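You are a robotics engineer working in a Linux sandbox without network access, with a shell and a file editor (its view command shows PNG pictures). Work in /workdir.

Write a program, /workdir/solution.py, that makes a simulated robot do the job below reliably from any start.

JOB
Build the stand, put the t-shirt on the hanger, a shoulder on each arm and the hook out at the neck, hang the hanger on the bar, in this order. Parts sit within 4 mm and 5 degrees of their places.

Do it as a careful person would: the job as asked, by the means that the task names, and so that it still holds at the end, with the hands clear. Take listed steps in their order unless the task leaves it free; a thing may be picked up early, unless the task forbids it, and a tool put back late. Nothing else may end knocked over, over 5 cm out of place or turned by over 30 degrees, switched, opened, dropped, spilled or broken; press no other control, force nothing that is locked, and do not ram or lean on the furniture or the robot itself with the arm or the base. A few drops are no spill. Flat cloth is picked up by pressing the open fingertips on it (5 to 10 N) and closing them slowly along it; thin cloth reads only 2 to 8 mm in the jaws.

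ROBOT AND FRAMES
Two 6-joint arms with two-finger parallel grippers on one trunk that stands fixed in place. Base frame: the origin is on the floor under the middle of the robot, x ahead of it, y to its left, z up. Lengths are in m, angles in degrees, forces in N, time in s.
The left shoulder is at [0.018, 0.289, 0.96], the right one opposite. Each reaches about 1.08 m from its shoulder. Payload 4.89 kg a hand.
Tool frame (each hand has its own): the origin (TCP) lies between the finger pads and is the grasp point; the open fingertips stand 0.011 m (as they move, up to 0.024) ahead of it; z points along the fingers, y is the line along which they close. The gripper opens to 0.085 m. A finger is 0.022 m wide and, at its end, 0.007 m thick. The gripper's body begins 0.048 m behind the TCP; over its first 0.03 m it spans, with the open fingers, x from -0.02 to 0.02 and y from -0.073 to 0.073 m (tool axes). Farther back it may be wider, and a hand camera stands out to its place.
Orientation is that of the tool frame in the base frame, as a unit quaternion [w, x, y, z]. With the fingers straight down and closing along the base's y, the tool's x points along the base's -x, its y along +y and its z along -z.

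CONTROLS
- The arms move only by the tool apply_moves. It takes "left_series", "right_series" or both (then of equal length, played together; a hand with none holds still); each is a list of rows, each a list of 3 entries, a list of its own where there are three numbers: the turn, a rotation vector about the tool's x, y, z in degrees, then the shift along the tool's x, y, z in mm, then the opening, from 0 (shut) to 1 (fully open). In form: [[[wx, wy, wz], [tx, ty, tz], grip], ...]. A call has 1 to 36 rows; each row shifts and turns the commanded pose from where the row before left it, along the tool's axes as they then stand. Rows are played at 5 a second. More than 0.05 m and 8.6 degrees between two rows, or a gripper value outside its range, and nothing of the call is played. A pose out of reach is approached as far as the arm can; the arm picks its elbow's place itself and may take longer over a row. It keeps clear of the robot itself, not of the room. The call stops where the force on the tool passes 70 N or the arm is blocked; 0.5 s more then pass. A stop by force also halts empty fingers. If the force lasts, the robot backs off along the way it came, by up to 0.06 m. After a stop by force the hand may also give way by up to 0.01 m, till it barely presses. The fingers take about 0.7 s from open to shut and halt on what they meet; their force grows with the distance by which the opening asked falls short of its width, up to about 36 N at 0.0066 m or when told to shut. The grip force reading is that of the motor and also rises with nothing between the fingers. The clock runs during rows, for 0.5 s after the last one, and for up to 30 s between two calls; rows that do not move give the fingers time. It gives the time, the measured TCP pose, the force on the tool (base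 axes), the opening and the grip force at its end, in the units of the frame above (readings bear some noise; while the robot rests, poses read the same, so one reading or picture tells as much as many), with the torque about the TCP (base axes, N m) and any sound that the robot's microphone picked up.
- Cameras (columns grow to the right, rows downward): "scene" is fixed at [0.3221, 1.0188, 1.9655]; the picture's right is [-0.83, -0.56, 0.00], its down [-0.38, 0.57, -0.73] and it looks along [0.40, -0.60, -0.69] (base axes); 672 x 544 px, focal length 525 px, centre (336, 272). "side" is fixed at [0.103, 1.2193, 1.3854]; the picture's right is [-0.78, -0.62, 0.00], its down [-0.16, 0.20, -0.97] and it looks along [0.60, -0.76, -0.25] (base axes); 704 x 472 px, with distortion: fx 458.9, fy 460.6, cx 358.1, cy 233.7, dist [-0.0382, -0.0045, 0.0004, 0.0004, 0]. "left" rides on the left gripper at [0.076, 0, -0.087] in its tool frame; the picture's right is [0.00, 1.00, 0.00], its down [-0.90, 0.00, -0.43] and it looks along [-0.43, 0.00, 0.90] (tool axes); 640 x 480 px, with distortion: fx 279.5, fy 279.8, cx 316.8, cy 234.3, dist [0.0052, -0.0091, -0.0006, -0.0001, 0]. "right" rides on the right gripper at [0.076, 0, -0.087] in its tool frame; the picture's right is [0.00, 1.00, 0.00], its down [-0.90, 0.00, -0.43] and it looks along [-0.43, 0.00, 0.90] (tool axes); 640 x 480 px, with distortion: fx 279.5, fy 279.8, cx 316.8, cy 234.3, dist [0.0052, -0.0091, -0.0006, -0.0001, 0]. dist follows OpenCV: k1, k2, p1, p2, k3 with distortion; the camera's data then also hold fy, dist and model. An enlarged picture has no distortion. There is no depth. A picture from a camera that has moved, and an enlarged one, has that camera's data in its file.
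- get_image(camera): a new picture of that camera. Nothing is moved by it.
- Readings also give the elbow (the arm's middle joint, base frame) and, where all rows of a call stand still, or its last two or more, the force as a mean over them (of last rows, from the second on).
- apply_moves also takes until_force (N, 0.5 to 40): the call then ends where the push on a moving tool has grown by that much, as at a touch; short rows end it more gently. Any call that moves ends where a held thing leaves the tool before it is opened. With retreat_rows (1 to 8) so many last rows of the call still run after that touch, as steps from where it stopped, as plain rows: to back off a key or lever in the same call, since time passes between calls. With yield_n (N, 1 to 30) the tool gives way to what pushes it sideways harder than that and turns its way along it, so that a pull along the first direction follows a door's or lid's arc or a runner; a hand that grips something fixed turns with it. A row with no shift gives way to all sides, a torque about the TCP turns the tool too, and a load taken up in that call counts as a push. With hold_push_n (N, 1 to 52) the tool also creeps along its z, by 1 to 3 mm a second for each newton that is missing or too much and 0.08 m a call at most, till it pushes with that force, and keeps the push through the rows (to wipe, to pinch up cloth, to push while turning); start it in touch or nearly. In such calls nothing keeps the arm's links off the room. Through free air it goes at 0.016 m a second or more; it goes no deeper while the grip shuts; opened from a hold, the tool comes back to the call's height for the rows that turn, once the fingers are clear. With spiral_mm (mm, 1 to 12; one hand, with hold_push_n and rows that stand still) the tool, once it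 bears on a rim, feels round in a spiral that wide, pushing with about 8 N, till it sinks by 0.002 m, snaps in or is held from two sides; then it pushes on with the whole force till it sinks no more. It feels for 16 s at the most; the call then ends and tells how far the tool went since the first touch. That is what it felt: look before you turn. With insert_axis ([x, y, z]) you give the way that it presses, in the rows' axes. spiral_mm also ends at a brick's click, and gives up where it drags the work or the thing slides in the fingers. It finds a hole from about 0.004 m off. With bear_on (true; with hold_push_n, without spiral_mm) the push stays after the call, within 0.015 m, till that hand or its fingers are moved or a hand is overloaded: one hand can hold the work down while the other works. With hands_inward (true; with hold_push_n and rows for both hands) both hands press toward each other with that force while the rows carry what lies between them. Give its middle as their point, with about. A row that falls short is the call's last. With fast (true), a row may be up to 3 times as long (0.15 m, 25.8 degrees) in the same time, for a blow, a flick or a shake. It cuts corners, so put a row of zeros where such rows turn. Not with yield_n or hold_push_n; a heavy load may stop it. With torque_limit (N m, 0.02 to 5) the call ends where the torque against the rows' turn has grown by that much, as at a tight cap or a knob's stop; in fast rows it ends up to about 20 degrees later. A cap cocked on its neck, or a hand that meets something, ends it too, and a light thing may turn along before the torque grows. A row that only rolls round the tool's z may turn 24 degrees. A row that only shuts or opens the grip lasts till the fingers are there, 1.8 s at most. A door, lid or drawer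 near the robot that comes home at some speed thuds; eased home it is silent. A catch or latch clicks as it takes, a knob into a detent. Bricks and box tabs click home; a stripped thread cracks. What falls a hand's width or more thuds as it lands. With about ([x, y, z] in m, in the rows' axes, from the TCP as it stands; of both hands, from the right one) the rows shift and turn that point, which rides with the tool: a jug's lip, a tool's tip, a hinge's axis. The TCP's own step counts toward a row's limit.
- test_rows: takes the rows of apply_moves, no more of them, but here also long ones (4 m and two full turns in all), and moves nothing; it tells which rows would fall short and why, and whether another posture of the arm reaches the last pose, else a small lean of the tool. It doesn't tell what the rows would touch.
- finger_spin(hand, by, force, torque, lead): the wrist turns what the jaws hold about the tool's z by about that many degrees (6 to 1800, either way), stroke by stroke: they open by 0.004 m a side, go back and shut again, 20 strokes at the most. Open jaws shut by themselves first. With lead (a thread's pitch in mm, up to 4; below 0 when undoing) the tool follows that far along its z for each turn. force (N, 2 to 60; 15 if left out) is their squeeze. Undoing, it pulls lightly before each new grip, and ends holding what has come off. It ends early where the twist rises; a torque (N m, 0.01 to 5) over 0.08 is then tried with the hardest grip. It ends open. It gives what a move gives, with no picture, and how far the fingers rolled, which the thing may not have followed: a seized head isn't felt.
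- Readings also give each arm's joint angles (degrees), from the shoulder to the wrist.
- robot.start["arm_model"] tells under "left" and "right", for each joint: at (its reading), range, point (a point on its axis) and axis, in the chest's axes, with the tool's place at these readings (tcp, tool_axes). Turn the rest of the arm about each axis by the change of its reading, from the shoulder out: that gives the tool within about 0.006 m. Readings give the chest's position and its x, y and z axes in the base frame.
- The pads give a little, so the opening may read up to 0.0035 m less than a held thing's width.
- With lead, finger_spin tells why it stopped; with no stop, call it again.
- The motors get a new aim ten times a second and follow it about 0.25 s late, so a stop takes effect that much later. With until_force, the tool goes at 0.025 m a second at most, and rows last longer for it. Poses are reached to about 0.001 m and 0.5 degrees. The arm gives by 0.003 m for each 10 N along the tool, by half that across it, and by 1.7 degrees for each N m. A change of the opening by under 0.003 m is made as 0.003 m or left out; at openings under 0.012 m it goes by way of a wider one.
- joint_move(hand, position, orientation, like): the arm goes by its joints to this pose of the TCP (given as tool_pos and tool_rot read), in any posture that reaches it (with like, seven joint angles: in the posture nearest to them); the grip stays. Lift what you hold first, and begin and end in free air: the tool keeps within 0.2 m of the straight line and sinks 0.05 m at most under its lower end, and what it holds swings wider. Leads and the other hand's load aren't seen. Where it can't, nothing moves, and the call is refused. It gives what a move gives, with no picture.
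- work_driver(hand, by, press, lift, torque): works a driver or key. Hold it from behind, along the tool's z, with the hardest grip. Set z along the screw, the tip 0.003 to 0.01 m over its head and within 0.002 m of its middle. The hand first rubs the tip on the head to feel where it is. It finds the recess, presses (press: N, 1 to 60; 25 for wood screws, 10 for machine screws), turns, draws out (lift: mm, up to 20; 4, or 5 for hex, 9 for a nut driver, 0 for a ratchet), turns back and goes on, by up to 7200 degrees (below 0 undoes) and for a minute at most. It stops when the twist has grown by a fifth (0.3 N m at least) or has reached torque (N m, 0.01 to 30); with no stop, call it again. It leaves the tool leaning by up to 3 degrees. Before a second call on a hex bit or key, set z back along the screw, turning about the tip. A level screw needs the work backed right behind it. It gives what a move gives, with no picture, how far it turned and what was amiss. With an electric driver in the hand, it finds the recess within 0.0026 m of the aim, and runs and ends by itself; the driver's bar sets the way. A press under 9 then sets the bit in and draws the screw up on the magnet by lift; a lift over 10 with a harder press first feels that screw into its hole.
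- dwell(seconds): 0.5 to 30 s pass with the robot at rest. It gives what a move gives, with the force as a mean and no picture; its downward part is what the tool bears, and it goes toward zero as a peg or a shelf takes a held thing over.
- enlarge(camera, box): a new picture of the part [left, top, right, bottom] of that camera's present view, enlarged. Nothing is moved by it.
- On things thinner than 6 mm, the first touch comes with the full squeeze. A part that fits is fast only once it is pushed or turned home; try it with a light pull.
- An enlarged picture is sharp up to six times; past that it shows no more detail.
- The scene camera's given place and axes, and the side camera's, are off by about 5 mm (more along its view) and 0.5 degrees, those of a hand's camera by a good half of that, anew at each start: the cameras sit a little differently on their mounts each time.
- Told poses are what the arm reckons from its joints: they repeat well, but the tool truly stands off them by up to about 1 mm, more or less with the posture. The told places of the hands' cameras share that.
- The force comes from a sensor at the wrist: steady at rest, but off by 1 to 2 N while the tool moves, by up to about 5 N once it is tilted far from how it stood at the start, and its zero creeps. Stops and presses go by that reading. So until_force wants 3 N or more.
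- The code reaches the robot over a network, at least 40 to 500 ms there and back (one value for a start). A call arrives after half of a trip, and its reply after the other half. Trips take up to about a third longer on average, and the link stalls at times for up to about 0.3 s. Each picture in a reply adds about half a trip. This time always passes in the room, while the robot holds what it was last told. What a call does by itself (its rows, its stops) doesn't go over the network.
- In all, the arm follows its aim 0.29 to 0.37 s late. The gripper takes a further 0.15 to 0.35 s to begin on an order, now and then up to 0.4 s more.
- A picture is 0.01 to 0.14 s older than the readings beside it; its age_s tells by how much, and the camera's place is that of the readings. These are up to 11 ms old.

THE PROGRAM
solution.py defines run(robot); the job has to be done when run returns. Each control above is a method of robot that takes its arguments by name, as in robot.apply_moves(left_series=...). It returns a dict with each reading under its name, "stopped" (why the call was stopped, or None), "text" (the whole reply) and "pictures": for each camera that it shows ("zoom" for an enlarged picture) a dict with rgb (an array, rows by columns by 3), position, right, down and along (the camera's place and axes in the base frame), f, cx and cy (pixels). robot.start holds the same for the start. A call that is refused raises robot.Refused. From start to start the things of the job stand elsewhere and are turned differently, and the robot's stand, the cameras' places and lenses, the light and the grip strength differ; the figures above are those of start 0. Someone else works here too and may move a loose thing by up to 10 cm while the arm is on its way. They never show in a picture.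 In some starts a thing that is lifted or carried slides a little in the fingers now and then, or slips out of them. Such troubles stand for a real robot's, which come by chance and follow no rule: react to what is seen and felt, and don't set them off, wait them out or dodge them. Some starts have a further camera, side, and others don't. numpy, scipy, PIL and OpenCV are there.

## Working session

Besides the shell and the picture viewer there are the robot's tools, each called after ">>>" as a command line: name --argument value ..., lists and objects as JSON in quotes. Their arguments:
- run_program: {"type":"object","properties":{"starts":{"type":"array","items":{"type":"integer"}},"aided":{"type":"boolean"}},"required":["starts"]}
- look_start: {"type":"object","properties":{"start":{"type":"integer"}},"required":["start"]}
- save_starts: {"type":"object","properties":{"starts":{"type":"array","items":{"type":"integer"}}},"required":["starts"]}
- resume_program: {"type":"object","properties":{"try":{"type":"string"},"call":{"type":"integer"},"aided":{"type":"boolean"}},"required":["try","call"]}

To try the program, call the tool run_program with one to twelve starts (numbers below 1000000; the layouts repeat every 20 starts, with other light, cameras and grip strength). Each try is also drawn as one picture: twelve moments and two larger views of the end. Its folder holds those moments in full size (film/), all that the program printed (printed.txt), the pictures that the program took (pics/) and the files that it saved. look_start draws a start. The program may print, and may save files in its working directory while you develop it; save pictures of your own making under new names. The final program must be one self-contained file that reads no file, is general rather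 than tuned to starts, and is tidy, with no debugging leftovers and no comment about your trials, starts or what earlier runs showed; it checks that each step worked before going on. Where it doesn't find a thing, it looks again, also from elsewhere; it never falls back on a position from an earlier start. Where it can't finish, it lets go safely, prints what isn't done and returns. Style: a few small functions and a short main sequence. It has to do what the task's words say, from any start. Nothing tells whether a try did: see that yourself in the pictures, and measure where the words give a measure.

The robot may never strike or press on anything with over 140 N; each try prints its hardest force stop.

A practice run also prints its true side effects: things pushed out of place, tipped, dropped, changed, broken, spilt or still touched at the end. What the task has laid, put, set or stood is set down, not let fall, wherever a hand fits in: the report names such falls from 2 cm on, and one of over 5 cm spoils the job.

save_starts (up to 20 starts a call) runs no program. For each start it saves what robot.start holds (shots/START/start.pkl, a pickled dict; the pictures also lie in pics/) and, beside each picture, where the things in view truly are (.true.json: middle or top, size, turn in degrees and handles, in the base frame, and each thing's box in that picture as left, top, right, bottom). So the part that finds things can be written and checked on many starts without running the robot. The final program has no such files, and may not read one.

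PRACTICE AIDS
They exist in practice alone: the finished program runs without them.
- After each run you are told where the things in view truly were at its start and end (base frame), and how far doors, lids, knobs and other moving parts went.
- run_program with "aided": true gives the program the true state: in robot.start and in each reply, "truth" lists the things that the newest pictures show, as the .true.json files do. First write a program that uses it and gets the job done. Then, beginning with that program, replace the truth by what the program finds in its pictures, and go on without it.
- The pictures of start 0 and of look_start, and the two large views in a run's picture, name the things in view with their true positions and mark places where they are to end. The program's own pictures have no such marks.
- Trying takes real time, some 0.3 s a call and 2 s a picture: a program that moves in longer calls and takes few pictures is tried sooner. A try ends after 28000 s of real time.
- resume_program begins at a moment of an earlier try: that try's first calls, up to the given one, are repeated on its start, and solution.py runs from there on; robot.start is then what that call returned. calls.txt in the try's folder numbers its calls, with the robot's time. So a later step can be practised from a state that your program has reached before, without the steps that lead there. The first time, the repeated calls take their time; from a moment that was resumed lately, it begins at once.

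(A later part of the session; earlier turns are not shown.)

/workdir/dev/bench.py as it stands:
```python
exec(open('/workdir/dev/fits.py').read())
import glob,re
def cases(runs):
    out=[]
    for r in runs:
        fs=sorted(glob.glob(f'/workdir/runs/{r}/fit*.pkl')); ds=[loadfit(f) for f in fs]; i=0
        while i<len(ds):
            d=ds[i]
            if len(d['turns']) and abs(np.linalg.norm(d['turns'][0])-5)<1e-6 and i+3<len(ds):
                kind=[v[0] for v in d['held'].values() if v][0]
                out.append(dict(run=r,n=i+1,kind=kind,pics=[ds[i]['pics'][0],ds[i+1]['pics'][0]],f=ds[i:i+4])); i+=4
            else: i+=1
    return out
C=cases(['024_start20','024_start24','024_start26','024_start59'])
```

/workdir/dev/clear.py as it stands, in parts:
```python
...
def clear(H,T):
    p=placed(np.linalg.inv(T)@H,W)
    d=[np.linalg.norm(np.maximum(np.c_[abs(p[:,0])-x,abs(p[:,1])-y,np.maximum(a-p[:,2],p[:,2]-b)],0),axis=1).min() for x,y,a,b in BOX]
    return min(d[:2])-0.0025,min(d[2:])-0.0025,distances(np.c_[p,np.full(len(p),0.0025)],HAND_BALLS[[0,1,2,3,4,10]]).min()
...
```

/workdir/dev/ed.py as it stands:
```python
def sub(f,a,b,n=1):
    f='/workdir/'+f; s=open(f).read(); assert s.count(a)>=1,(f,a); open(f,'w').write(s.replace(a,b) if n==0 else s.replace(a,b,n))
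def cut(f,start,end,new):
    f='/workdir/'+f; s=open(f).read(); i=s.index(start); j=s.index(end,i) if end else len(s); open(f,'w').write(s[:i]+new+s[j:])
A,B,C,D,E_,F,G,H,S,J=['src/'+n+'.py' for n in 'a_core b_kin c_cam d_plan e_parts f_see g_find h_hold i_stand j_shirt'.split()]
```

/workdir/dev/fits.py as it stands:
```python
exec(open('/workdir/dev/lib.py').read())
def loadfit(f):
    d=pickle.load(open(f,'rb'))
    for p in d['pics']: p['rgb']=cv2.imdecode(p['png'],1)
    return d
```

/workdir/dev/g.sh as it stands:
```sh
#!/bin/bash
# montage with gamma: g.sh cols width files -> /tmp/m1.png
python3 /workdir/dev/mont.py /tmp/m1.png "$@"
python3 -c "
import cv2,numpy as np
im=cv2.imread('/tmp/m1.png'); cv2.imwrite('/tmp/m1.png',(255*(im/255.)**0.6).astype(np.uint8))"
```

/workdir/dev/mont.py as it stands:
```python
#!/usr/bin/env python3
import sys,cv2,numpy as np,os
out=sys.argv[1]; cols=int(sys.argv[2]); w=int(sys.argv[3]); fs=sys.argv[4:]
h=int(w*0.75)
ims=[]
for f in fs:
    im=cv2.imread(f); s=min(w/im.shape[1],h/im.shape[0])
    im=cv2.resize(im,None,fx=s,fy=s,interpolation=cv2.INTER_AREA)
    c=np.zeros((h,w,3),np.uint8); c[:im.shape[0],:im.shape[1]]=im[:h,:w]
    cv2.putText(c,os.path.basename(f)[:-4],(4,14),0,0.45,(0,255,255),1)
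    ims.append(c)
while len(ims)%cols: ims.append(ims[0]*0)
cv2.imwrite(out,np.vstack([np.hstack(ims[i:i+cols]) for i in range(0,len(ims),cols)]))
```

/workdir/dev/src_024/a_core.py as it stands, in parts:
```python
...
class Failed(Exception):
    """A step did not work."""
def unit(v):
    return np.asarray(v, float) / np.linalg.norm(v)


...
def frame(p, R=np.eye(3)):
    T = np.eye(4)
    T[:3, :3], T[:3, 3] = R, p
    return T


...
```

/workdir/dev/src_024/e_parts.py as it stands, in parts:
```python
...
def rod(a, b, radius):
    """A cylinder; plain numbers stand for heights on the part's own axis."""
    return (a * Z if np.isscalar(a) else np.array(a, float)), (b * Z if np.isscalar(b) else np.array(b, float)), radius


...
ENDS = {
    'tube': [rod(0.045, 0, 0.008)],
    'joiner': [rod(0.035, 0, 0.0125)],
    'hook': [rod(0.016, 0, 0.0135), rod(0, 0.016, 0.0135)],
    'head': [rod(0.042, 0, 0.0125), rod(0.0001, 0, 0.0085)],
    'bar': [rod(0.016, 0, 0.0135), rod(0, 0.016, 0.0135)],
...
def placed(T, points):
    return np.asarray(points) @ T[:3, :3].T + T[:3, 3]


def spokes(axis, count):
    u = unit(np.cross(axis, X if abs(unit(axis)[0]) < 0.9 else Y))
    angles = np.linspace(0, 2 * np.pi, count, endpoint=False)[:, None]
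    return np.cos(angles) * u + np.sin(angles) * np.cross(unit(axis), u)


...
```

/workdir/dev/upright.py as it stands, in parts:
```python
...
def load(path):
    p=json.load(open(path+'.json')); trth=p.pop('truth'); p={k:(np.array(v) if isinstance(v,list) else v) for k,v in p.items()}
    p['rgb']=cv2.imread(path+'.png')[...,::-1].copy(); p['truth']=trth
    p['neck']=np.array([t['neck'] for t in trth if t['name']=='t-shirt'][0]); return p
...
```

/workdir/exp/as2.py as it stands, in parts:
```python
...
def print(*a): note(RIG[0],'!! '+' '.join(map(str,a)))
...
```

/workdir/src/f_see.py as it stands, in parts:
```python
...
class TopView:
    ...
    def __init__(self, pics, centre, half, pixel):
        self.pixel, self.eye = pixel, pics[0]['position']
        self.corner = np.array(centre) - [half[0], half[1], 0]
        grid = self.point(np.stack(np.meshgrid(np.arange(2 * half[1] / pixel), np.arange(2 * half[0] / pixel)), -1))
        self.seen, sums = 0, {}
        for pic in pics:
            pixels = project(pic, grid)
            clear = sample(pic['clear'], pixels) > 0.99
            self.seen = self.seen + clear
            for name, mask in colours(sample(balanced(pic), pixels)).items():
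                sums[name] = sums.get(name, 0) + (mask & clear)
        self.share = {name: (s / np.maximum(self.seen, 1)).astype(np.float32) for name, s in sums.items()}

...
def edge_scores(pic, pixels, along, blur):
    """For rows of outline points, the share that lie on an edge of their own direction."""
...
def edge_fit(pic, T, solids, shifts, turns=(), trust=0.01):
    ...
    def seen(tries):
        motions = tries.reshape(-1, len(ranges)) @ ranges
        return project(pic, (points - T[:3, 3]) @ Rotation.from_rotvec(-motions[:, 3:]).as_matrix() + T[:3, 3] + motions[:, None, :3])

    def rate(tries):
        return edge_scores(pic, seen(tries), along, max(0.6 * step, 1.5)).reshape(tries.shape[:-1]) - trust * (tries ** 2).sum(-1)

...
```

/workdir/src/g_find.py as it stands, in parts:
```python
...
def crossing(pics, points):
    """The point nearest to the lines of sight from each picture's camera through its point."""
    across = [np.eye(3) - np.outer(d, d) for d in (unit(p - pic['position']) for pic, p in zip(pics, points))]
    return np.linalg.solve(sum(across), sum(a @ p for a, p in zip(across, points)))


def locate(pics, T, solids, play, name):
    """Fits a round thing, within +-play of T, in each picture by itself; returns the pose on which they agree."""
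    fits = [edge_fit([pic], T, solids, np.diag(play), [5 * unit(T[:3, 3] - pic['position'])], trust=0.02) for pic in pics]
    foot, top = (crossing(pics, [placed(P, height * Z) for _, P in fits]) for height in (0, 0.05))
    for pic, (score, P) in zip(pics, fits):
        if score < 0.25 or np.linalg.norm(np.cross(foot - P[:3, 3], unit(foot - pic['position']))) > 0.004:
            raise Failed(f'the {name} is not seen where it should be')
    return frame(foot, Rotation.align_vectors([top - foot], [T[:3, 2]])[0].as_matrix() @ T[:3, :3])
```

View /tmp/m1.png

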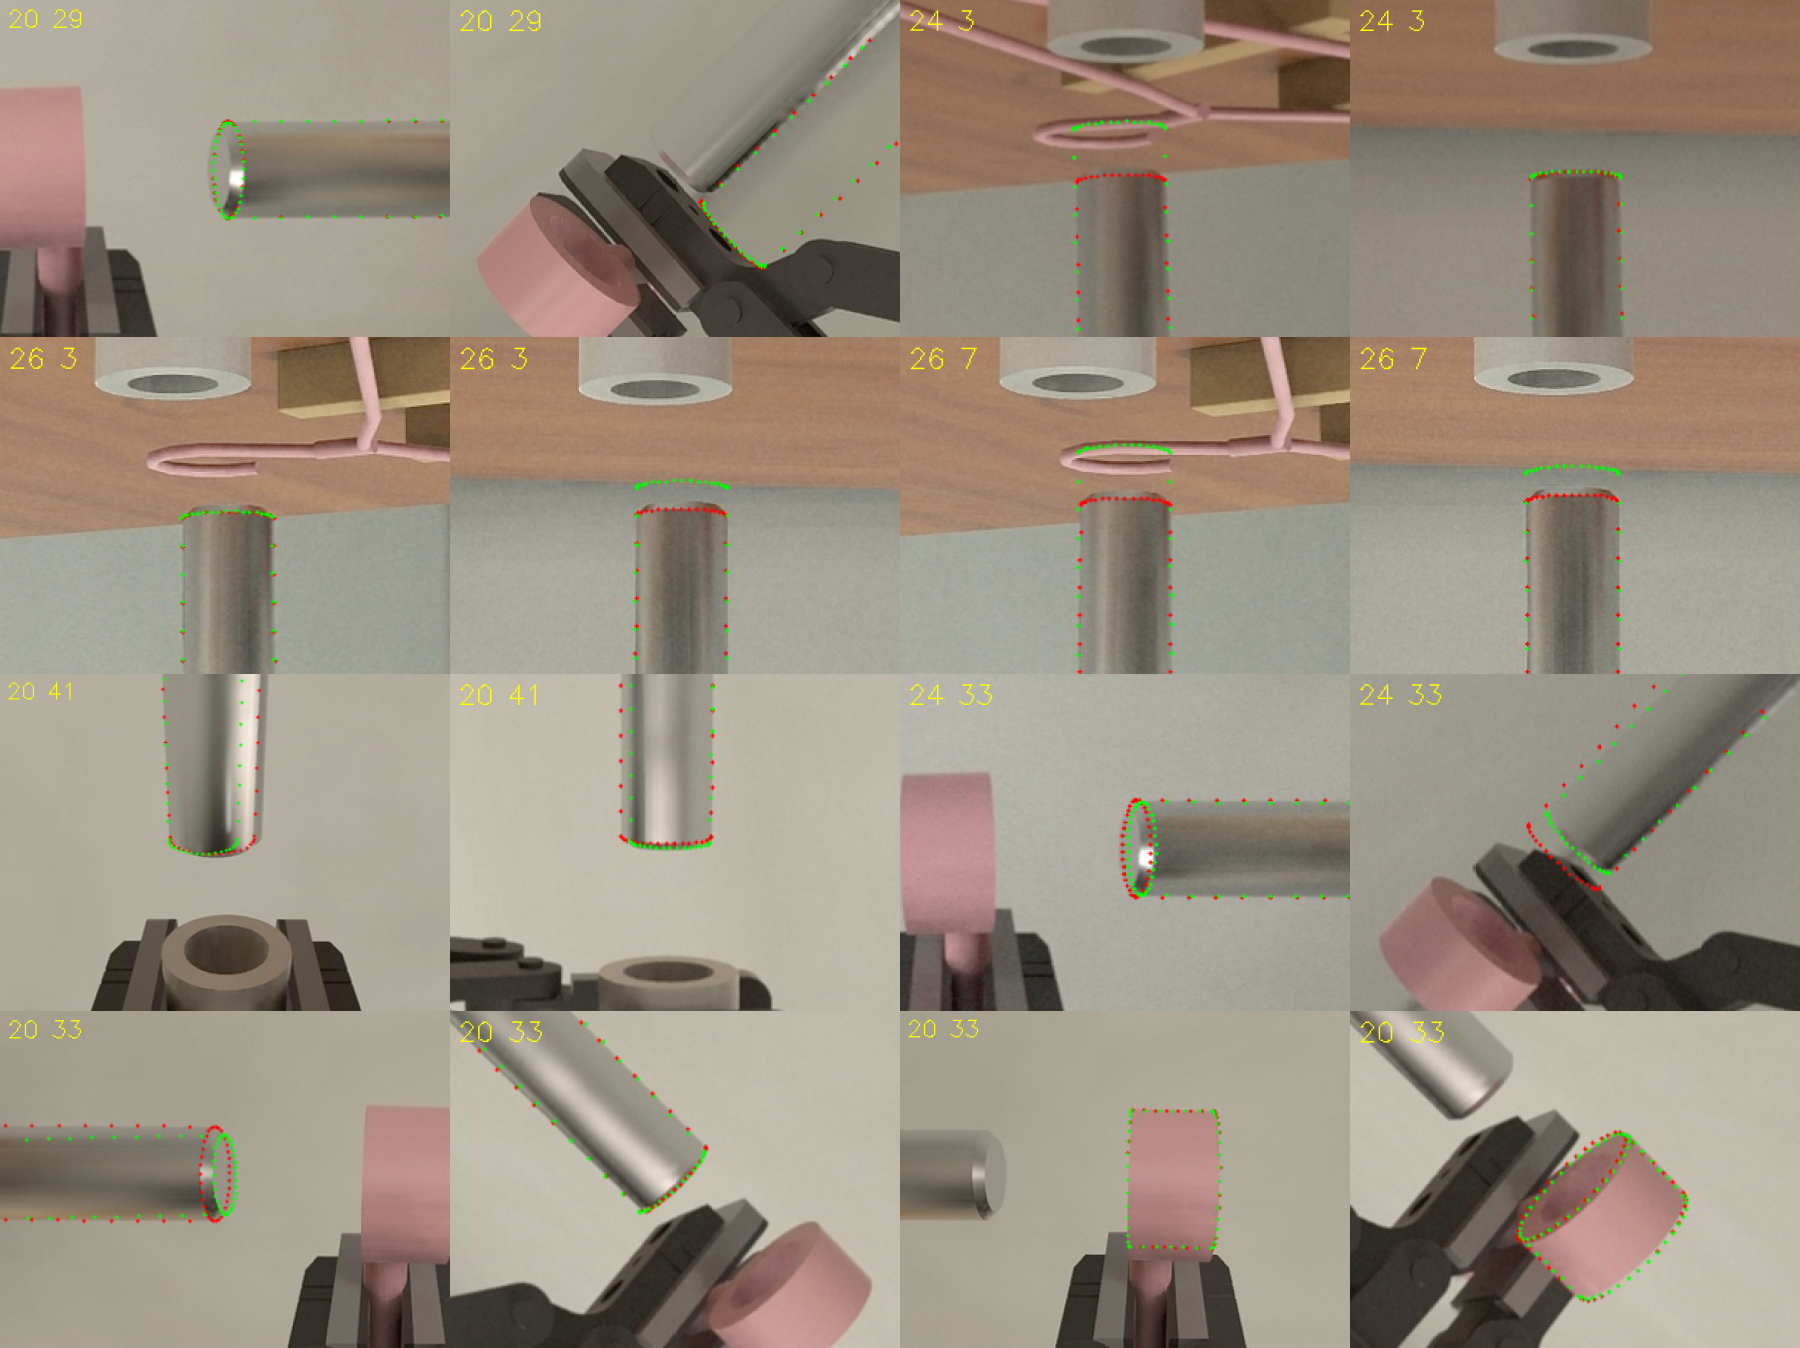

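```bash
cd /workdir && cat > /tmp/e.py <<'E'
exec(open('/workdir/dev/ed.py').read())
sub(F,"""        return edge_scores(pic, seen(tries), along, max(0.6 * step, 1.5)).reshape(tries.shape[:-1]) - trust * (tries ** 2).sum(-1)""",
"""        away = (tries[..., :len(shifts)] ** 2).sum(-1)
        return edge_scores(pic, seen(tries), along, max(0.6 * step, 1.5)).reshape(away.shape) - trust * away / (away + 0.1)""")
cut(G,'def locate',None,'''def locate(pics, T, solids, play, name):
    """Fits a round thing, within +-play of T, in each picture by itself; returns the pose on which they agree."""
    sights = [unit(T[:3, 3] - pic['position']) for pic in pics]
    fits = [edge_fit(pic, T, solids, np.diag(play), [5 * sight], 0.12) for pic, sight in zip(pics, sights)]
    found = fits[0][1]
    if len(pics) > 1:
        rough = frame(crossing(pics, [P[:3, 3] for _, P in fits]), T[:3, :3])
        fits = [edge_fit(pic, rough, solids, 0.004 * spokes(sight, 4)[:2], [5 * sight]) for pic, sight in zip(pics, sights)]
        foot, top = (crossing(pics, [placed(P, height * Z) for _, P in fits]) for height in (0, 0.05))
        found = frame(foot, Rotation.align_vectors([top - foot], [T[:3, 2]])[0].as_matrix() @ T[:3, :3])
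    if min(score for score, _ in fits) < 0.42:
        raise Failed(f'the {name} is not seen where it should be')
    return found
''')
E
python3 /tmp/e.py
cat > /tmp/b4.py <<'E'
exec(open('/workdir/dev/bench.py').read())
_ef=edge_fit; SC=[]
def edge_fit(*a,**k):
    r=_ef(*a,**k); SC.append(r[0]); return r
def loc(*a):
    try: return locate(*a,'')[:3,3]
    except Failed: return np.full(3,np.nan)
ENDS['hook']=[rod(0.0145, 0, 0.0135), rod(0, 0.0145, 0.0135)]
rng=np.random.default_rng(0); out={}
for c in C:
    line=f"{c['run'][-2:]} {c['n']:2d} {c['kind']:6s}"
    pics=c['pics']
    if c['kind']=='bar' and np.linalg.norm(pics[0]['position']-c['f'][0]['T'][:3,3])<0.2: pics=pics[:1]
    for k in (0,2):
        f=c['f'][k]; T=f['T']; play=np.diag(f['shifts']); SC.clear(); sol=f['solids'] if k==0 else ENDS[c['kind']]
        old=crossing(c['pics'],[c['f'][k+j]['R'][:3,3] for j in (0,1)])
        new=loc(pics,T,sol,play); out[c['run'],c['n'],k]=new
        line+=' | '+' '.join(f'{s:.2f}' for s in SC[-2:])+f" [{' '.join(f'{x:4.1f}' for x in (new-T[:3,3])*1000)}] d{np.linalg.norm(new-old)*1000:4.1f} pert"
        for i in range(2):
            if not np.isnan(new[0]): line+=f" {np.linalg.norm(loc(pics,frame(new+play*[1,1,0.5]*rng.uniform(-.7,.7,3),T[:3,:3]),sol,play)-new)*1000:4.1f}"
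    print(line)
E
python3 /tmp/b4.py
```

```text
20  3 tube   | 0.88 0.91 [-1.2 -0.9 -1.0] d 0.6 pert  0.1  0.5 | 0.74 0.72 [ 0.9 -0.3  0.2] d 0.9 pert  0.8  4.6
20  7 tube   | 0.92 0.87 [ 1.1 -1.3  0.9] d 0.1 pert  0.1  0.1 | 0.80 0.85 [-0.4 -0.7  2.2] d 1.4 pert  0.8  0.7
20 12 joiner | 0.89 0.79 [ 0.1 -1.1 -2.1] d 0.3 pert  0.1  0.1 | 0.97 0.84 [ 0.4  0.0 -0.5] d 0.2 pert  0.2  0.1
20 17 joiner | 0.86 0.78 [-0.7 -0.3 -1.5] d 0.3 pert  0.6  0.2 | 0.96 0.88 [-0.1  0.8 -0.0] d 0.3 pert  0.0  0.0
20 21 tube   | 0.97 0.88 [ 0.0 -0.7 -0.7] d 0.1 pert  0.1  0.1 | 0.77 0.80 [ 1.5 -0.1 -0.9] d 0.3 pert  0.6  0.5
20 25 tube   | 0.97 0.92 [ 0.1 -0.3  0.5] d 0.1 pert  0.1  0.1 | 0.76 0.95 [ 0.5 -0.4  1.7] d 0.4 pert  0.1  0.1
20 29 hook   | 0.52 0.70 [-16.6 -5.3  1.9] d 1.2 pert  0.1  0.2 | 0.70 0.86 [ 0.8  0.5  0.9] d 1.5 pert  0.1  0.3
20 33 hook   | 0.60 0.86 [-1.4  2.1 -0.8] d 0.6 pert  0.1  0.1 | 0.62 0.83 [-1.3 -0.1  0.8] d 1.0 pert  0.2  0.2
20 37 head   | 0.77 0.71 [30.4  0.3 -1.0] d 1.2 pert  0.6  0.6 | 0.85 0.79 [-0.2 -1.0 -1.0] d 0.3 pert  0.3  0.0
20 41 head   | 0.84 0.80 [-0.3 -1.7 -0.6] d 0.8 pert  0.1  0.1 | 0.89 0.76 [-0.5 -0.0  0.8] d 0.3 pert  0.3  0.3
20 47 bar    | 0.59 [ 0.1 -0.4  0.1] d 1.0 pert  1.4  0.4 | 0.88 [ 0.7 -0.1 -0.6] d16.0 pert  0.4  1.9
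20 51 bar    | 0.64 0.83 [ 1.3 -2.9  0.5] d 0.5 pert  0.0  0.0 | 0.92 0.92 [ 1.6 -0.1 -2.9] d 0.3 pert  0.2  0.1
20 57 bar    | 0.65 [ 2.6 -2.3  0.1] d 1.4 pert  0.5  0.4 | 0.77 [-17.5 17.0  0.7] d35.8 pert  1.6  0.5
20 63 bar    | 0.61 [-0.2 -0.2  0.0] d 0.9 pert  0.6  2.6 | 0.77 [-30.7 15.8  1.2] d42.5 pert  0.7  0.6
20 69 bar    | 0.57 [ 0.9 -0.8  0.1] d 0.8 pert  1.0  0.7 | 0.75 [-31.5 16.5  1.8] d40.9 pert  0.6  0.5
24  3 tube   | 0.84 0.88 [-0.6 -1.8  0.5] d 0.1 pert  0.0  0.1 | 0.69 0.75 [ 2.5  0.7  1.1] d 1.8 pert  4.2  3.6
24  7 tube   | 0.91 0.88 [ 4.0  1.3  0.6] d 0.1 pert  0.4  0.4 | 0.79 0.77 [ 1.5  1.8  0.6] d 0.7 pert  0.6  0.9
24 12 joiner | 0.84 0.76 [ 0.3  1.3 -0.9] d 0.2 pert  0.1  0.1 | 0.97 0.85 [ 0.3  0.6 -0.2] d 0.1 pert  0.1  0.1
24 17 joiner | 0.81 0.80 [ 0.1 -2.5 -1.9] d 0.3 pert  0.8  0.0 | 0.96 0.88 [ 1.6  0.7  0.3] d 0.2 pert  0.1  0.2
24 21 tube   | 0.97 0.88 [-0.1  0.3 -0.3] d 0.0 pert  0.0  0.1 | 0.79 0.70 [ 0.5 -0.5  1.2] d20.8 pert  0.1  0.1
24 25 tube   | 0.97 0.90 [ 1.0  1.3 -0.0] d 0.1 pert  0.1  0.1 | 0.80 0.77 [ 9.0 17.8  6.6] d 0.6 pert  0.1  0.1
24 29 tube   | 0.97 0.92 [-0.6 -0.3  0.1] d 0.1 pert  0.1  0.0 | 0.72 0.93 [ 1.2  2.0  1.8] d 0.4 pert  0.4  0.4
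24 33 hook   | 0.64 0.61 [-0.7  0.7 -1.1] d 2.9 pert  0.5 21.1 | 0.74 0.84 [-0.3  2.0  1.5] d 1.4 pert  0.2  0.1
24 37 hook   | 0.58 0.84 [-0.3 -1.3 -1.1] d 0.8 pert  0.5  0.1 | 0.66 0.82 [ 0.5 -1.0  0.9] d 1.3 pert  0.2  0.3
24 41 head   | 0.91 0.70 [-0.0  2.1 -0.6] d 0.8 pert  0.2  0.6 | 0.84 0.77 [-0.4 -0.6  0.7] d 0.0 pert  0.2  0.3
24 45 head   | 0.93 0.78 [ 1.0 -2.7 -0.7] d 0.5 pert  0.1  0.1 | 0.89 0.75 [-0.3  1.4  0.9] d 4.4 pert  0.1  0.1
24 49 head   | 0.93 0.78 [ 0.8 -3.0 -0.8] d 0.5 pert  0.1  0.0 | 0.88 0.79 [ 4.2  0.1  1.1] d 0.3 pert  0.2  0.3
24 55 bar    | 0.62 [-1.7  2.3 -0.3] d 0.9 pert  2.5  1.6 | 0.88 [ 0.3  0.1 -0.9] d26.3 pert  1.3  0.4
24 59 bar    | 0.72 0.73 [ 0.8 -2.8 -0.1] d 0.3 pert  0.1  0.1 | 0.89 0.87 [ 2.1  0.6 -3.9] d 0.2 pert  0.1  0.1
24 65 bar    | 0.58 [ 0.6  1.4 -0.1] d 0.7 pert  nan  1.8 | 0.76 [-30.9 10.4  0.3] d44.1 pert  1.5  1.6
24 69 bar    | 0.71 0.75 [-2.0 -1.6  0.9] d 1.3 pert  0.1  0.1 | 0.09 0.41 [ nan  nan  nan] d nan pert
26  3 tube   | 0.93 0.90 [ 9.4 -2.1 -1.1] d 0.2 pert  0.1  0.1 | 0.77 0.73 [ 0.1  1.4 -0.5] d 2.4 pert  0.1  0.2
26  7 tube   | 0.91 0.89 [ 9.0 -2.4 -1.0] d 0.1 pert  0.1  0.0 | 0.84 0.74 [-0.2 -0.6 -4.2] d 3.9 pert  2.4  0.4
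26 11 tube   | 0.92 0.80 [ 1.5 -0.7 -2.7] d 0.5 pert  0.1  0.6 | 0.74 0.84 [-1.3  0.3 -1.7] d 0.7 pert  1.3  0.0
26 15 tube   | 0.92 0.83 [ 1.3 -0.8 -2.9] d 0.4 pert  0.1  0.0 | 0.82 0.85 [-0.3 -1.1 -0.7] d 0.3 pert  0.3  0.2
26 20 joiner | 0.88 0.74 [-1.2 -0.3 -2.2] d 1.1 pert  0.1  1.0 | 0.96 0.85 [ 0.9 -0.8 -1.1] d 0.2 pert  0.0  0.0
26 26 joiner | 0.84 0.79 [ 1.9 -1.8 -3.3] d 0.2 pert  0.1  0.2 | 0.97 0.88 [ 1.4  0.1 -4.6] d 0.1 pert  0.0  0.1
26 30 tube   | 0.97 0.91 [ 0.1  0.4 -0.5] d 0.1 pert  0.0  0.1 | 0.75 0.83 [ 0.0  1.1  0.9] d 0.2 pert  0.5  0.2
26 34 tube   | 0.97 0.92 [ 2.2 -0.5 -3.0] d 0.2 pert  0.1  0.1 | 0.73 0.95 [ 0.6  1.0 -1.1] d 0.1 pert  0.0  0.2
26 38 hook   | 0.62 0.60 [ 0.9 -0.1 -2.1] d23.7 pert  0.1 24.8 | 0.75 0.86 [ 0.3  0.6  1.8] d 1.9 pert  0.3  0.9
59  3 tube   | 0.87 0.86 [ 3.0 -1.0 -2.1] d 0.2 pert  0.1  0.2 | 0.67 0.69 [ 1.9  0.6  1.2] d 0.3 pert  0.5  1.0
59  7 tube   | 0.92 0.84 [ 8.1  0.7  0.4] d 0.2 pert  0.1  0.1 | 0.78 0.87 [ 0.5  0.7  1.6] d 8.5 pert  0.1  0.1
59 11 tube   | 0.93 0.84 [ 9.2 -0.6 -0.0] d 0.5 pert  0.1  0.0 | 0.83 0.87 [ 1.0 -0.2  2.1] d 8.8 pert  0.0  0.1
59 15 tube   | 0.93 0.83 [10.6 -2.6  0.1] d 0.3 pert  0.1  0.3 | 0.68 0.84 [ 4.4 -5.7 -9.0] d 0.8 pert  1.6  1.7
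59 21 joiner | 0.90 0.70 [ 1.4 -0.9 -2.5] d 0.6 pert  0.1  0.1 | 0.96 0.85 [ 1.6 -1.0 -2.2] d 0.2 pert  0.0  0.1
59 28 joiner | 0.87 0.80 [-2.1  2.2 -2.1] d 0.6 pert  0.0  0.0 | 0.95 0.88 [ 0.3 -0.2 -0.9] d 0.2 pert  0.1  0.1
59 32 tube   | 0.97 0.87 [ 1.6  0.6 -1.6] d 0.2 pert  0.0  0.1 | 0.78 0.78 [ 1.9  0.2  1.3] d 0.3 pert  0.1  0.0
```

```bash
cd /workdir && ls runs/024_start24 | grep -v fit; ls runs/024_start59 runs/024_start26 runs/024_start20| grep -v fit; grep -h "left the tool" runs/*/log.txt runs/*/printed.txt 2>/dev/null | cut -c1-130 | sort | uniq | head -20; grep -l "left the tool" runs/*/log.txt; bash dev/g.sh 3 600 runs/024_start59/miss*.png runs/024_start26/miss*.png runs/024_start20/miss*.png
```

```text
calls.txt
film
film.png
log.txt
pics
printed.txt
solution.py
runs/024_start20:
calls.txt
film
film.png
log.txt
miss183.json
miss183.png
pics
printed.txt
solution.py

runs/024_start26:
calls.txt
film
film.png
log.txt
miss366.json
miss366.png
miss400.json
miss400.png
pics
printed.txt
solution.py

runs/024_start59:
calls.txt
film
film.png
log.txt
miss167.json
miss167.png
miss446.json
miss446.png
miss492.json
miss492.png
pics
printed.txt
solution.py
<run_path>.Failed: stopped in row 6 (right hand): the held thing left the tool; the commanded pose is now the measured one
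[01:39:32 t=580.2] lifted stopped in row 4 (left hand): the held thing left the tool; the commanded pose is now the measured one g
[06:07:56 t=213.1] !! stopped in row 2 (left hand): the held thing left the tool; the commanded pose is now the measured one
[08:07:07 t=612.5]    stop stopped in row 8 (left hand): the held thing left the tool; the commanded pose is now the measured one 
[08:07:07 t=612.5] !! the left hand did not get there: stopped in row 8 (left hand): the held thing left the tool; the commanded p
[08:09:12 t=691.9]    stop stopped in row 10 (left hand): the held thing left the tool; the commanded pose is now the measured one
[08:09:12 t=691.9] !! the left hand did not get there: stopped in row 10 (left hand): the held thing left the tool; the commanded 
[08:18:14 t=1137.9]    stop stopped in row 19 (left hand): the held thing left the tool; the commanded pose is now the measured on
[08:18:14 t=1137.9] !! the left hand did not get there: stopped in row 19 (left hand): the held thing left the tool; the commanded
stopped in row 3 (left hand): the held thing left the tool; the commanded pose is now the measured one
stopped in row 3 (right hand): the held thing left the tool; the commanded pose is now the measured one
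runs/018_start26/log.txt
runs/018_start41/log.txt
runs/018_start54/log.txt
runs/022_start16/log.txt
runs/024_start24/log.txt
runs/024_start26/log.txt
```

View /tmp/m1.png

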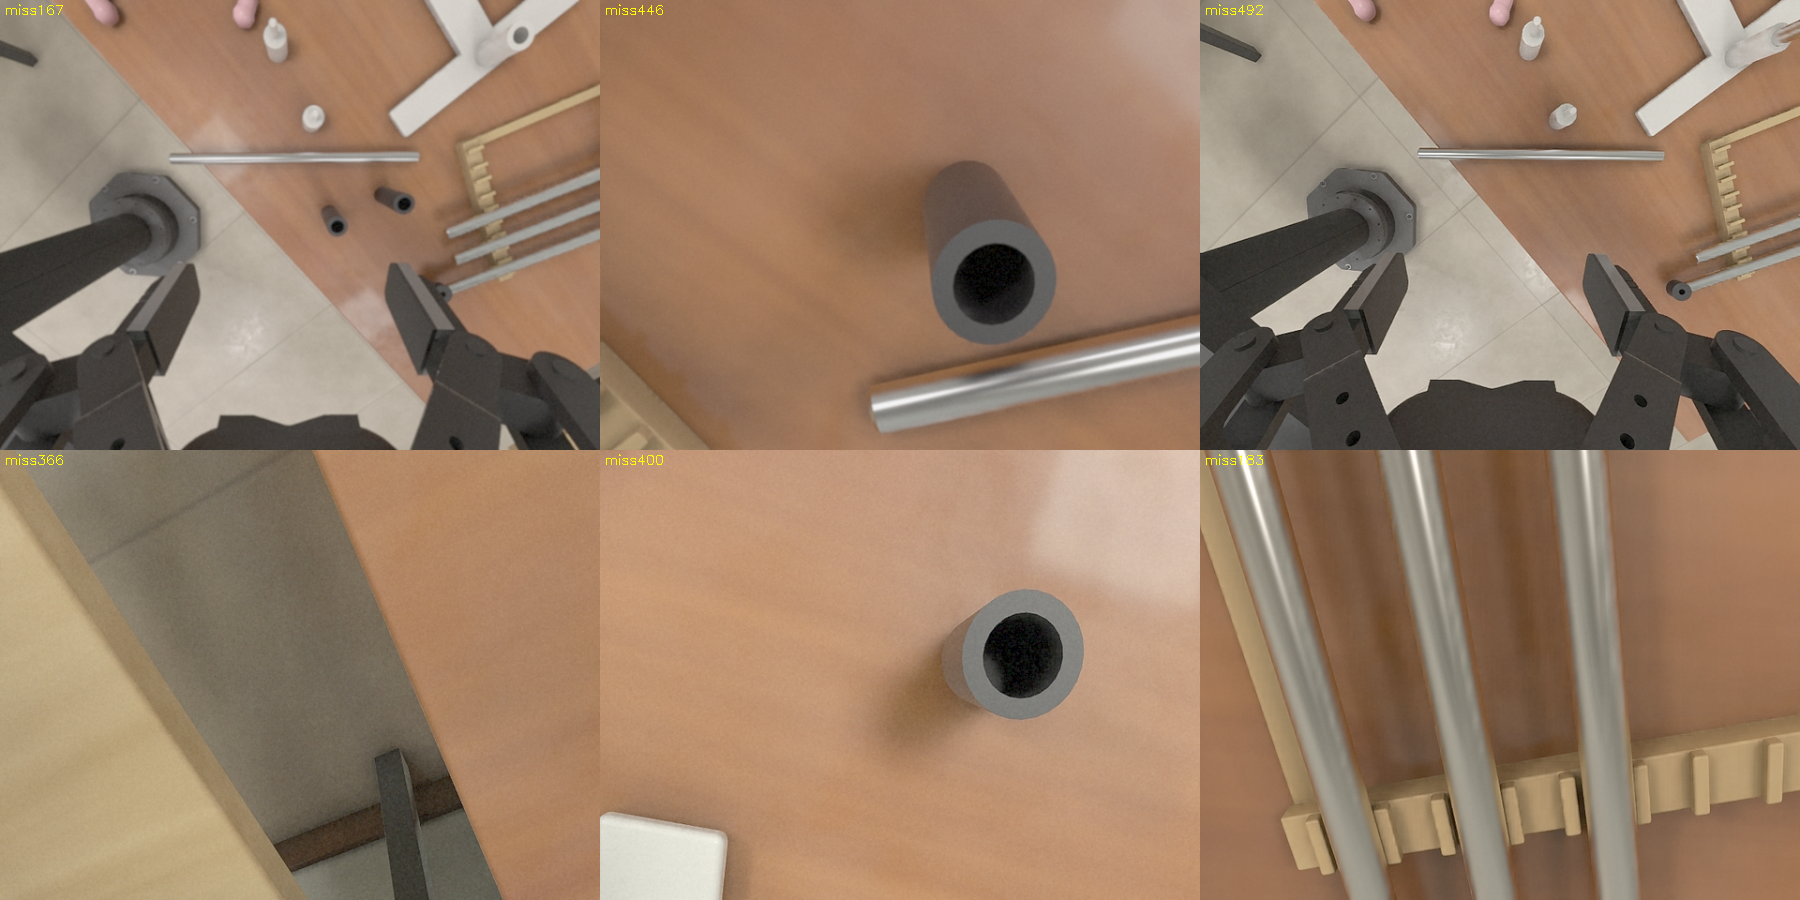

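```bash
cd /workdir && cat src/d_plan.py; sed -n '/^class Rig/,$p' src/a_core.py; awk '$2>545 && $2<625' runs/024_start24/calls.txt | tr '\n' ';'; echo; awk '$2>668 && $2<700' runs/024_start26/calls.txt | tr '\n' ';'
```

```text
# ---------------------------------------------------------------- keeping clear

TABLE = 0.72
ARM_BALLS = ((0, 1, 7, 0.06), (1, 2, 2, 0.065), (2, 3, 8, 0.045), (3, 4, 3, 0.078), (4, 5, 3, 0.055))
HAND_BALLS = np.array([[0, 0, -0.19, 0.045], [0, 0, -0.145, 0.045], [0, 0, -0.105, 0.04], [0.081, 0, -0.098, 0.033],
                       [0.05, 0, -0.125, 0.03], [0, 0, -0.068, 0.022], [0, 0.036, -0.07, 0.024], [0, -0.036, -0.07, 0.024],
                       [0, 0.058, -0.068, 0.016], [0, -0.058, -0.068, 0.016], [-0.034, 0, -0.098, 0.027]])
TRUNK = np.array([[0, y, z, 0.17] for y in (-0.2, 0, 0.2) for z in (0.75, 0.9)])
NOTHING = np.zeros((0, 4))


def chain(a, b, radius, count=None):
    """Balls (x, y, z, radius) along a line."""
    count = count or int(np.linalg.norm(np.subtract(b, a)) / 0.015) + 2
    return np.column_stack([np.linspace(a, b, count), np.full(count, radius)])


def carried(T, balls):
    return np.column_stack([balls[:, :3] @ T[:3, :3].T + T[:3, 3], balls[:, 3]])


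def finger_balls(gap):
    return np.array([[0, s * (gap / 2 + y), z, r] for s in (1, -1)
                     for y, z, r in ((0.003, 0.008, 0.011), (0.005, -0.012, 0.012), (0.015, -0.038, 0.016))])


def arm_balls(hand, q, gap, load):
    T, p = links(hand, q)
    own = carried(T, np.vstack([HAND_BALLS, finger_balls(gap), load]))
    return np.vstack([chain(p[a], p[b], r, n) for a, b, n, r in ARM_BALLS] + [own])


def distances(balls, others):
    """For each ball, the free distance to the nearest of the others."""
    if not len(others):
        return np.ones(len(balls))
    return (cdist(balls[:, :3], others[:, :3]) - others[:, 3]).min(1) - balls[:, 3]


def load_of(rig, hand):
    return rig.held[hand].balls() if rig.held[hand] else NOTHING


def outward(hand, point):
    """The heading from a shoulder to a point."""
    return yaw_of(point - SHOULDER * [1, SIDE[hand], 1])


class Room:
    """What one arm has to keep clear of: the table, the things on it and the other arm."""

    def __init__(self, rig, hand, gap=None, load=None, beside=None, without=()):
        other = OTHER[hand]
        self.hand = hand
        self.gap = rig.gap(hand) if gap is None else gap
        self.load = load_of(rig, hand) if load is None else load
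        self.things = np.vstack([NOTHING] + [balls for name, balls in rig.fixed.items() if name not in without]
                                + [part.balls() for part in rig.loose if part not in without])
        self.arm = arm_balls(other, rig.joints(other), rig.gap(other), load_of(rig, other)) if beside is None else beside

    def clearances(self, q):
        balls = arm_balls(self.hand, q, self.gap, self.load)
        return np.array([balls[:, 2] - balls[:, 3] - TABLE, distances(balls, self.things), distances(balls, self.arm),
                         np.r_[np.ones(12), distances(balls[12:], TRUNK)]])

    def ease(self, *poses):
        """1 where all poses are reached with room to spare, below 0 where one is not reached or collides."""
        worst = 1.0
        for T in poses:
            q = joints_for(self.hand, T)
            worst = min(worst, slack(q) / 15)
            if worst < 0:
                break
            worst = min(worst, (self.clearances(q).min(1) / [0.003, 0.005, 0.008, 0.03]).min())
        return worst


def route(room, start, goal):
    """Joint angles along a free way between two postures."""
    need = np.minimum(np.array([[0.11], [0.035], [0.05], [0.04]]), np.minimum(room.clearances(start), room.clearances(goal)))
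    need -= np.clip(need / 4, 0.002, 0.01)

    def between(a, b):
        return np.linspace(a, b, int(np.abs(b - a).max() / 1.5) + 2)[1:]

    def free(a, b):
        way = between(a, b)
        return all((room.clearances(q) > need).all() for q in np.vstack([way[::-6], way]))

    random = np.random.default_rng(0)
    low, high = LIMITS[:, 0] + 5, LIMITS[:, 1] - 5
    low[2], low[4], high[4] = 15, 25, 155
    trees = [[start]], [[goal]]
    for attempt in range(1500):
        mine, theirs = trees[attempt % 2], trees[1 - attempt % 2]
        branch = mine[random.integers(len(mine)) if attempt > 200 else 0]
        if attempt:
            via = branch[-1] + random.uniform(0, 0.7) * (theirs[0][0] - branch[-1])
            via = np.clip(via + random.normal(size=6) * min(4 + attempt / 6, 25), low, high)
            if not free(branch[-1], via):
                continue
            branch = branch + [via]
            mine.append(branch)
        for meeting in sorted(theirs, key=lambda b: np.abs(b[-1] - branch[-1]).sum())[:2]:
            if free(branch[-1], meeting[-1]):
                corners = (branch + meeting[::-1])[::-1 if attempt % 2 else 1]
                return np.vstack([between(a, b) for a, b in zip(corners, corners[1:])])
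    raise Failed(f'the {room.hand} arm has no free way')


def travel(rig, hand, goal, opening=None, rest=0):
    """Brings a hand to a pose by a way that keeps clear of everything known."""
    end = joints_for(hand, goal)
    room = Room(rig, hand, gap=None if opening is None else max(rig.gap(hand), opening * SPAN))
    if slack(end) < -8 or room.clearances(end)[:3].min() < -0.03:
        raise Failed(f'the {hand} hand cannot reach {goal[:3, 3].round(2)}')
    poses = [links(hand, q)[0] for q in route(room, joints_for(hand, rig.pose(hand)), end)]
    path = [rig.pose(hand)]
    for T, following in zip(poses, poses[1:]):
        if steps_between(path[-1], following, 0.049, 8.5) > 1:
            path.append(T)
    stop = rig.go(hand, path[1:] + [goal], step=0.049, swing=8.5, rest=rest, grips=None if opening is None else {hand: opening})
    if stop or np.linalg.norm(rig.pose(hand)[:3, 3] - goal[:3, 3]) > 0.01:
        raise Failed(f'the {hand} hand did not get there: {stop}')


def park(rig, hand):
    home = tool([0.5, 0.5 * SIDE[hand], 1.12], 0, 20)
    if np.linalg.norm(rig.pose(hand)[:3, 3] - home[:3, 3]) > 0.02:
        travel(rig, hand, home)
class Rig:
    """The robot, its last readings and what it knows of the things round it."""

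    def __init__(self, robot):
        self.robot = robot
        self.now = dict(robot.start)
        self.fixed = {}
        self.loose = []
        self.held = dict.fromkeys(HANDS)
        self.sockets = {}
        self.mounts = {h: np.zeros(3) for h in HANDS}
        self.grip = {h: (1.0 if self.now[h + '_finger_gap'] > 0.08 else 0.0 if self.now[h + '_grip_force'] > 5 else self.now[h + '_finger_gap'] / SPAN) for h in HANDS}

    def call(self, name, **args):
        reply = getattr(self.robot, name)(**args)
        self.now.update(reply)
        return reply

    def pose(self, hand):
        w, x, y, z = self.now[hand + '_tool_rot']
        return frame(self.now[hand + '_tool_pos'], Rotation.from_quat([x, y, z, w]).as_matrix())

    def gap(self, hand):
        return self.now[hand + '_finger_gap']

    def force(self, hand):
        return np.array(self.now[hand + '_force'])

    def torque(self, hand):
        return np.array(self.now[hand + '_torque'])

    def joints(self, hand):
        return np.delete(np.array(self.now[hand + '_joint angles']), 2)

    def play(self, paths, grips=None, **options):
        """Plays equally long lists of poses; returns why it was stopped, or None."""
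        self.grip.update(grips or {})
        rows = {h: rows_of(self.pose(h), path, self.grip[h]) for h, path in paths.items()}
        for h in paths:
            self.grip[h] = rows[h][-1][2]
        count = len(next(iter(rows.values())))
        for k in range(0, count, 36):
            reply = self.call('apply_moves', **{h + '_series': r[k:k + 36] for h, r in rows.items()}, **options)
            if reply['stopped']:
                return reply['stopped']
        return None

    def move(self, step=0.04, swing=8.0, rest=0, grips=None, options=None, **goals):
        """Straight moves through one pose or a list of poses for each hand named."""
        goals = {h: (g if isinstance(g, list) else [g]) for h, g in goals.items()}
        at = {h: self.pose(h) for h in goals}
        paths = {h: [] for h in goals}
        for k in range(len(next(iter(goals.values())))):
            n = max(steps_between(at[h], goals[h][k], step, swing) for h in goals)
            for h in goals:
                paths[h] += [blend(at[h], goals[h][k], (i + 1) / n) for i in range(n)]
                at[h] = goals[h][k]
        for h in goals:
            paths[h] += [at[h]] * rest
        return self.play(paths, grips, **(options or {}))

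    def go(self, hand, goal, **args):
        return self.move(**{hand: goal}, **args)

    def jaws(self, hand, opening, rows=3):
        self.play({hand: [self.pose(hand)] * rows}, {hand: opening})
        return self.gap(hand)

    def picture(self, camera, box=None):
        """A picture, with the camera's place corrected and a mask of what the robot doesn't hide."""
        if box is None:
            pic = self.call('get_image', camera=camera)['pictures'][camera]
        else:
            pic = self.call('enlarge', camera=camera, box=[int(v) for v in box])['pictures']['zoom']
        pic = {key: np.array(value) if isinstance(value, list) else value for key, value in pic.items()}
        balls = [arm_balls(h, self.joints(h), self.gap(h), NOTHING) for h in HANDS if h != camera]
        if camera in HANDS:
            pic['position'] = pic['position'] + self.pose(camera)[:3, :3] @ self.mounts[camera]
            balls.append(carried(self.pose(camera), np.vstack([HAND_BALLS[[2, 5, 6, 7]], finger_balls(self.gap(camera))])))
        return dict(pic, clear=clear_of(pic, np.vstack(balls)))
223 545.9 s apply_moves;224 547.4 s apply_moves;225 547.7 s get_image;226 553.1 s apply_moves;227 553.4 s get_image;228 556.0 s apply_moves;229 556.3 s get_image;230 558.3 s apply_moves;231 562.1 s apply_moves;232 562.4 s get_image;233 565.7 s apply_moves;234 566.0 s get_image;235 568.9 s apply_moves;236 576.6 s apply_moves;237 576.9 s get_image;238 580.2 s apply_moves;239 580.4 s get_image;240 582.5 s apply_moves;241 585.6 s apply_moves;242 585.9 s get_image;243 589.4 s apply_moves;244 589.7 s get_image;245 592.2 s apply_moves;246 599.0 s apply_moves;247 599.3 s enlarge;248 601.9 s apply_moves;249 605.9 s apply_moves;250 608.2 s apply_moves;251 610.2 s apply_moves;252 612.5 s apply_moves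;253 614.7 s apply_moves;254 615.0 s get_image;255 618.3 s apply_moves;256 618.5 s get_image;257 620.6 s apply_moves;258 622.9 s apply_moves;259 623.2 s get_image;
277 669.2 s apply_moves;278 669.5 s get_image;279 674.8 s apply_moves;280 675.2 s enlarge;281 680.7 s apply_moves;282 685.1 s apply_moves;283 686.9 s apply_moves;284 688.9 s apply_moves;285 691.9 s apply_moves;286 695.4 s apply_moves;287 695.7 s get_image;288 698.4 s apply_moves;289 698.7 s get_image;
```

```bash
cd /workdir && ls runs/024_start24/pics | grep png | tr '\n' ' ' | cut -c400-1500; bash dev/g.sh 4 480 runs/024_start24/pics/{225_scene,247_zoom,254_*,256_*,259_*}.png runs/024_start26/pics/{278_scene,280_zoom,287_*}.png; python3 -c "
import json;print(json.load(open('runs/024_start24/pics/247_zoom.json')).keys())"
```

```text
69_left.png 173_right.png 175_right.png 181_zoom.png 183_zoom.png 193_scene.png 196_zoom.png 205_zoom.png 207_zoom.png 217_scene.png 220_zoom.png 233_zoom.png 249_zoom.png 251_zoom.png 265_scene.png 267_left.png 269_left.png 272_right.png 274_right.png 278_left.png 280_left.png 283_right.png 285_right.png 288_zoom.png 296_left.png 298_left.png 301_right.png 303_right.png 306_zoom.png 323_zoom.png 325_zoom.png 336_scene.png 338_zoom.png 353_zoom.png 355_zoom.png 364_scene.png 366_zoom.png 381_zoom.png 383_zoom.png 406_left.png 408_left.png 411_right.png 413_right.png 417_zoom.png 419_zoom.png 429_scene.png 432_left.png 434_left.png 437_right.png 439_right.png 442_zoom.png 456_zoom.png 459_zoom.png 461_zoom.png 463_zoom.png 465_zoom.png 490_left.png 492_left.png 495_right.png 497_right.png 500_zoom.png 504_zoom.png 506_zoom.png 508_zoom.png 510_zoom.png 514_left.png 517_left.png 520_right.png 522_right.png 527_left.png 529_left.png 532_right.png 534_right.png 537_left.png 539_left.png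 542_right.png 544_right.png 547_left.png 550_left.png 553_right.png 555_right.png 558_left.png 560_left[ WARN:0@0.007] global loadsave.cpp:275 findDecoder imread_('runs/024_start24/pics/225_scene.png'): can't open/read file: check file path/integrity
Traceback (most recent call last):
  File "/workdir/dev/mont.py", line 7, in <module>
    im=cv2.imread(f); s=min(w/im.shape[1],h/im.shape[0])
                              ^^^^^^^^
AttributeError: 'NoneType' object has no attribute 'shape'
Traceback (most recent call last):
  File "<string>", line 2, in <module>
    import json;print(json.load(open('runs/024_start24/pics/247_zoom.json')).keys())
                                ~~~~^^^^^^^^^^^^^^^^^^^^^^^^^^^^^^^^^^^^^^^
FileNotFoundError: [Errno 2] No such file or directory: 'runs/024_start24/pics/247_zoom.json'
```

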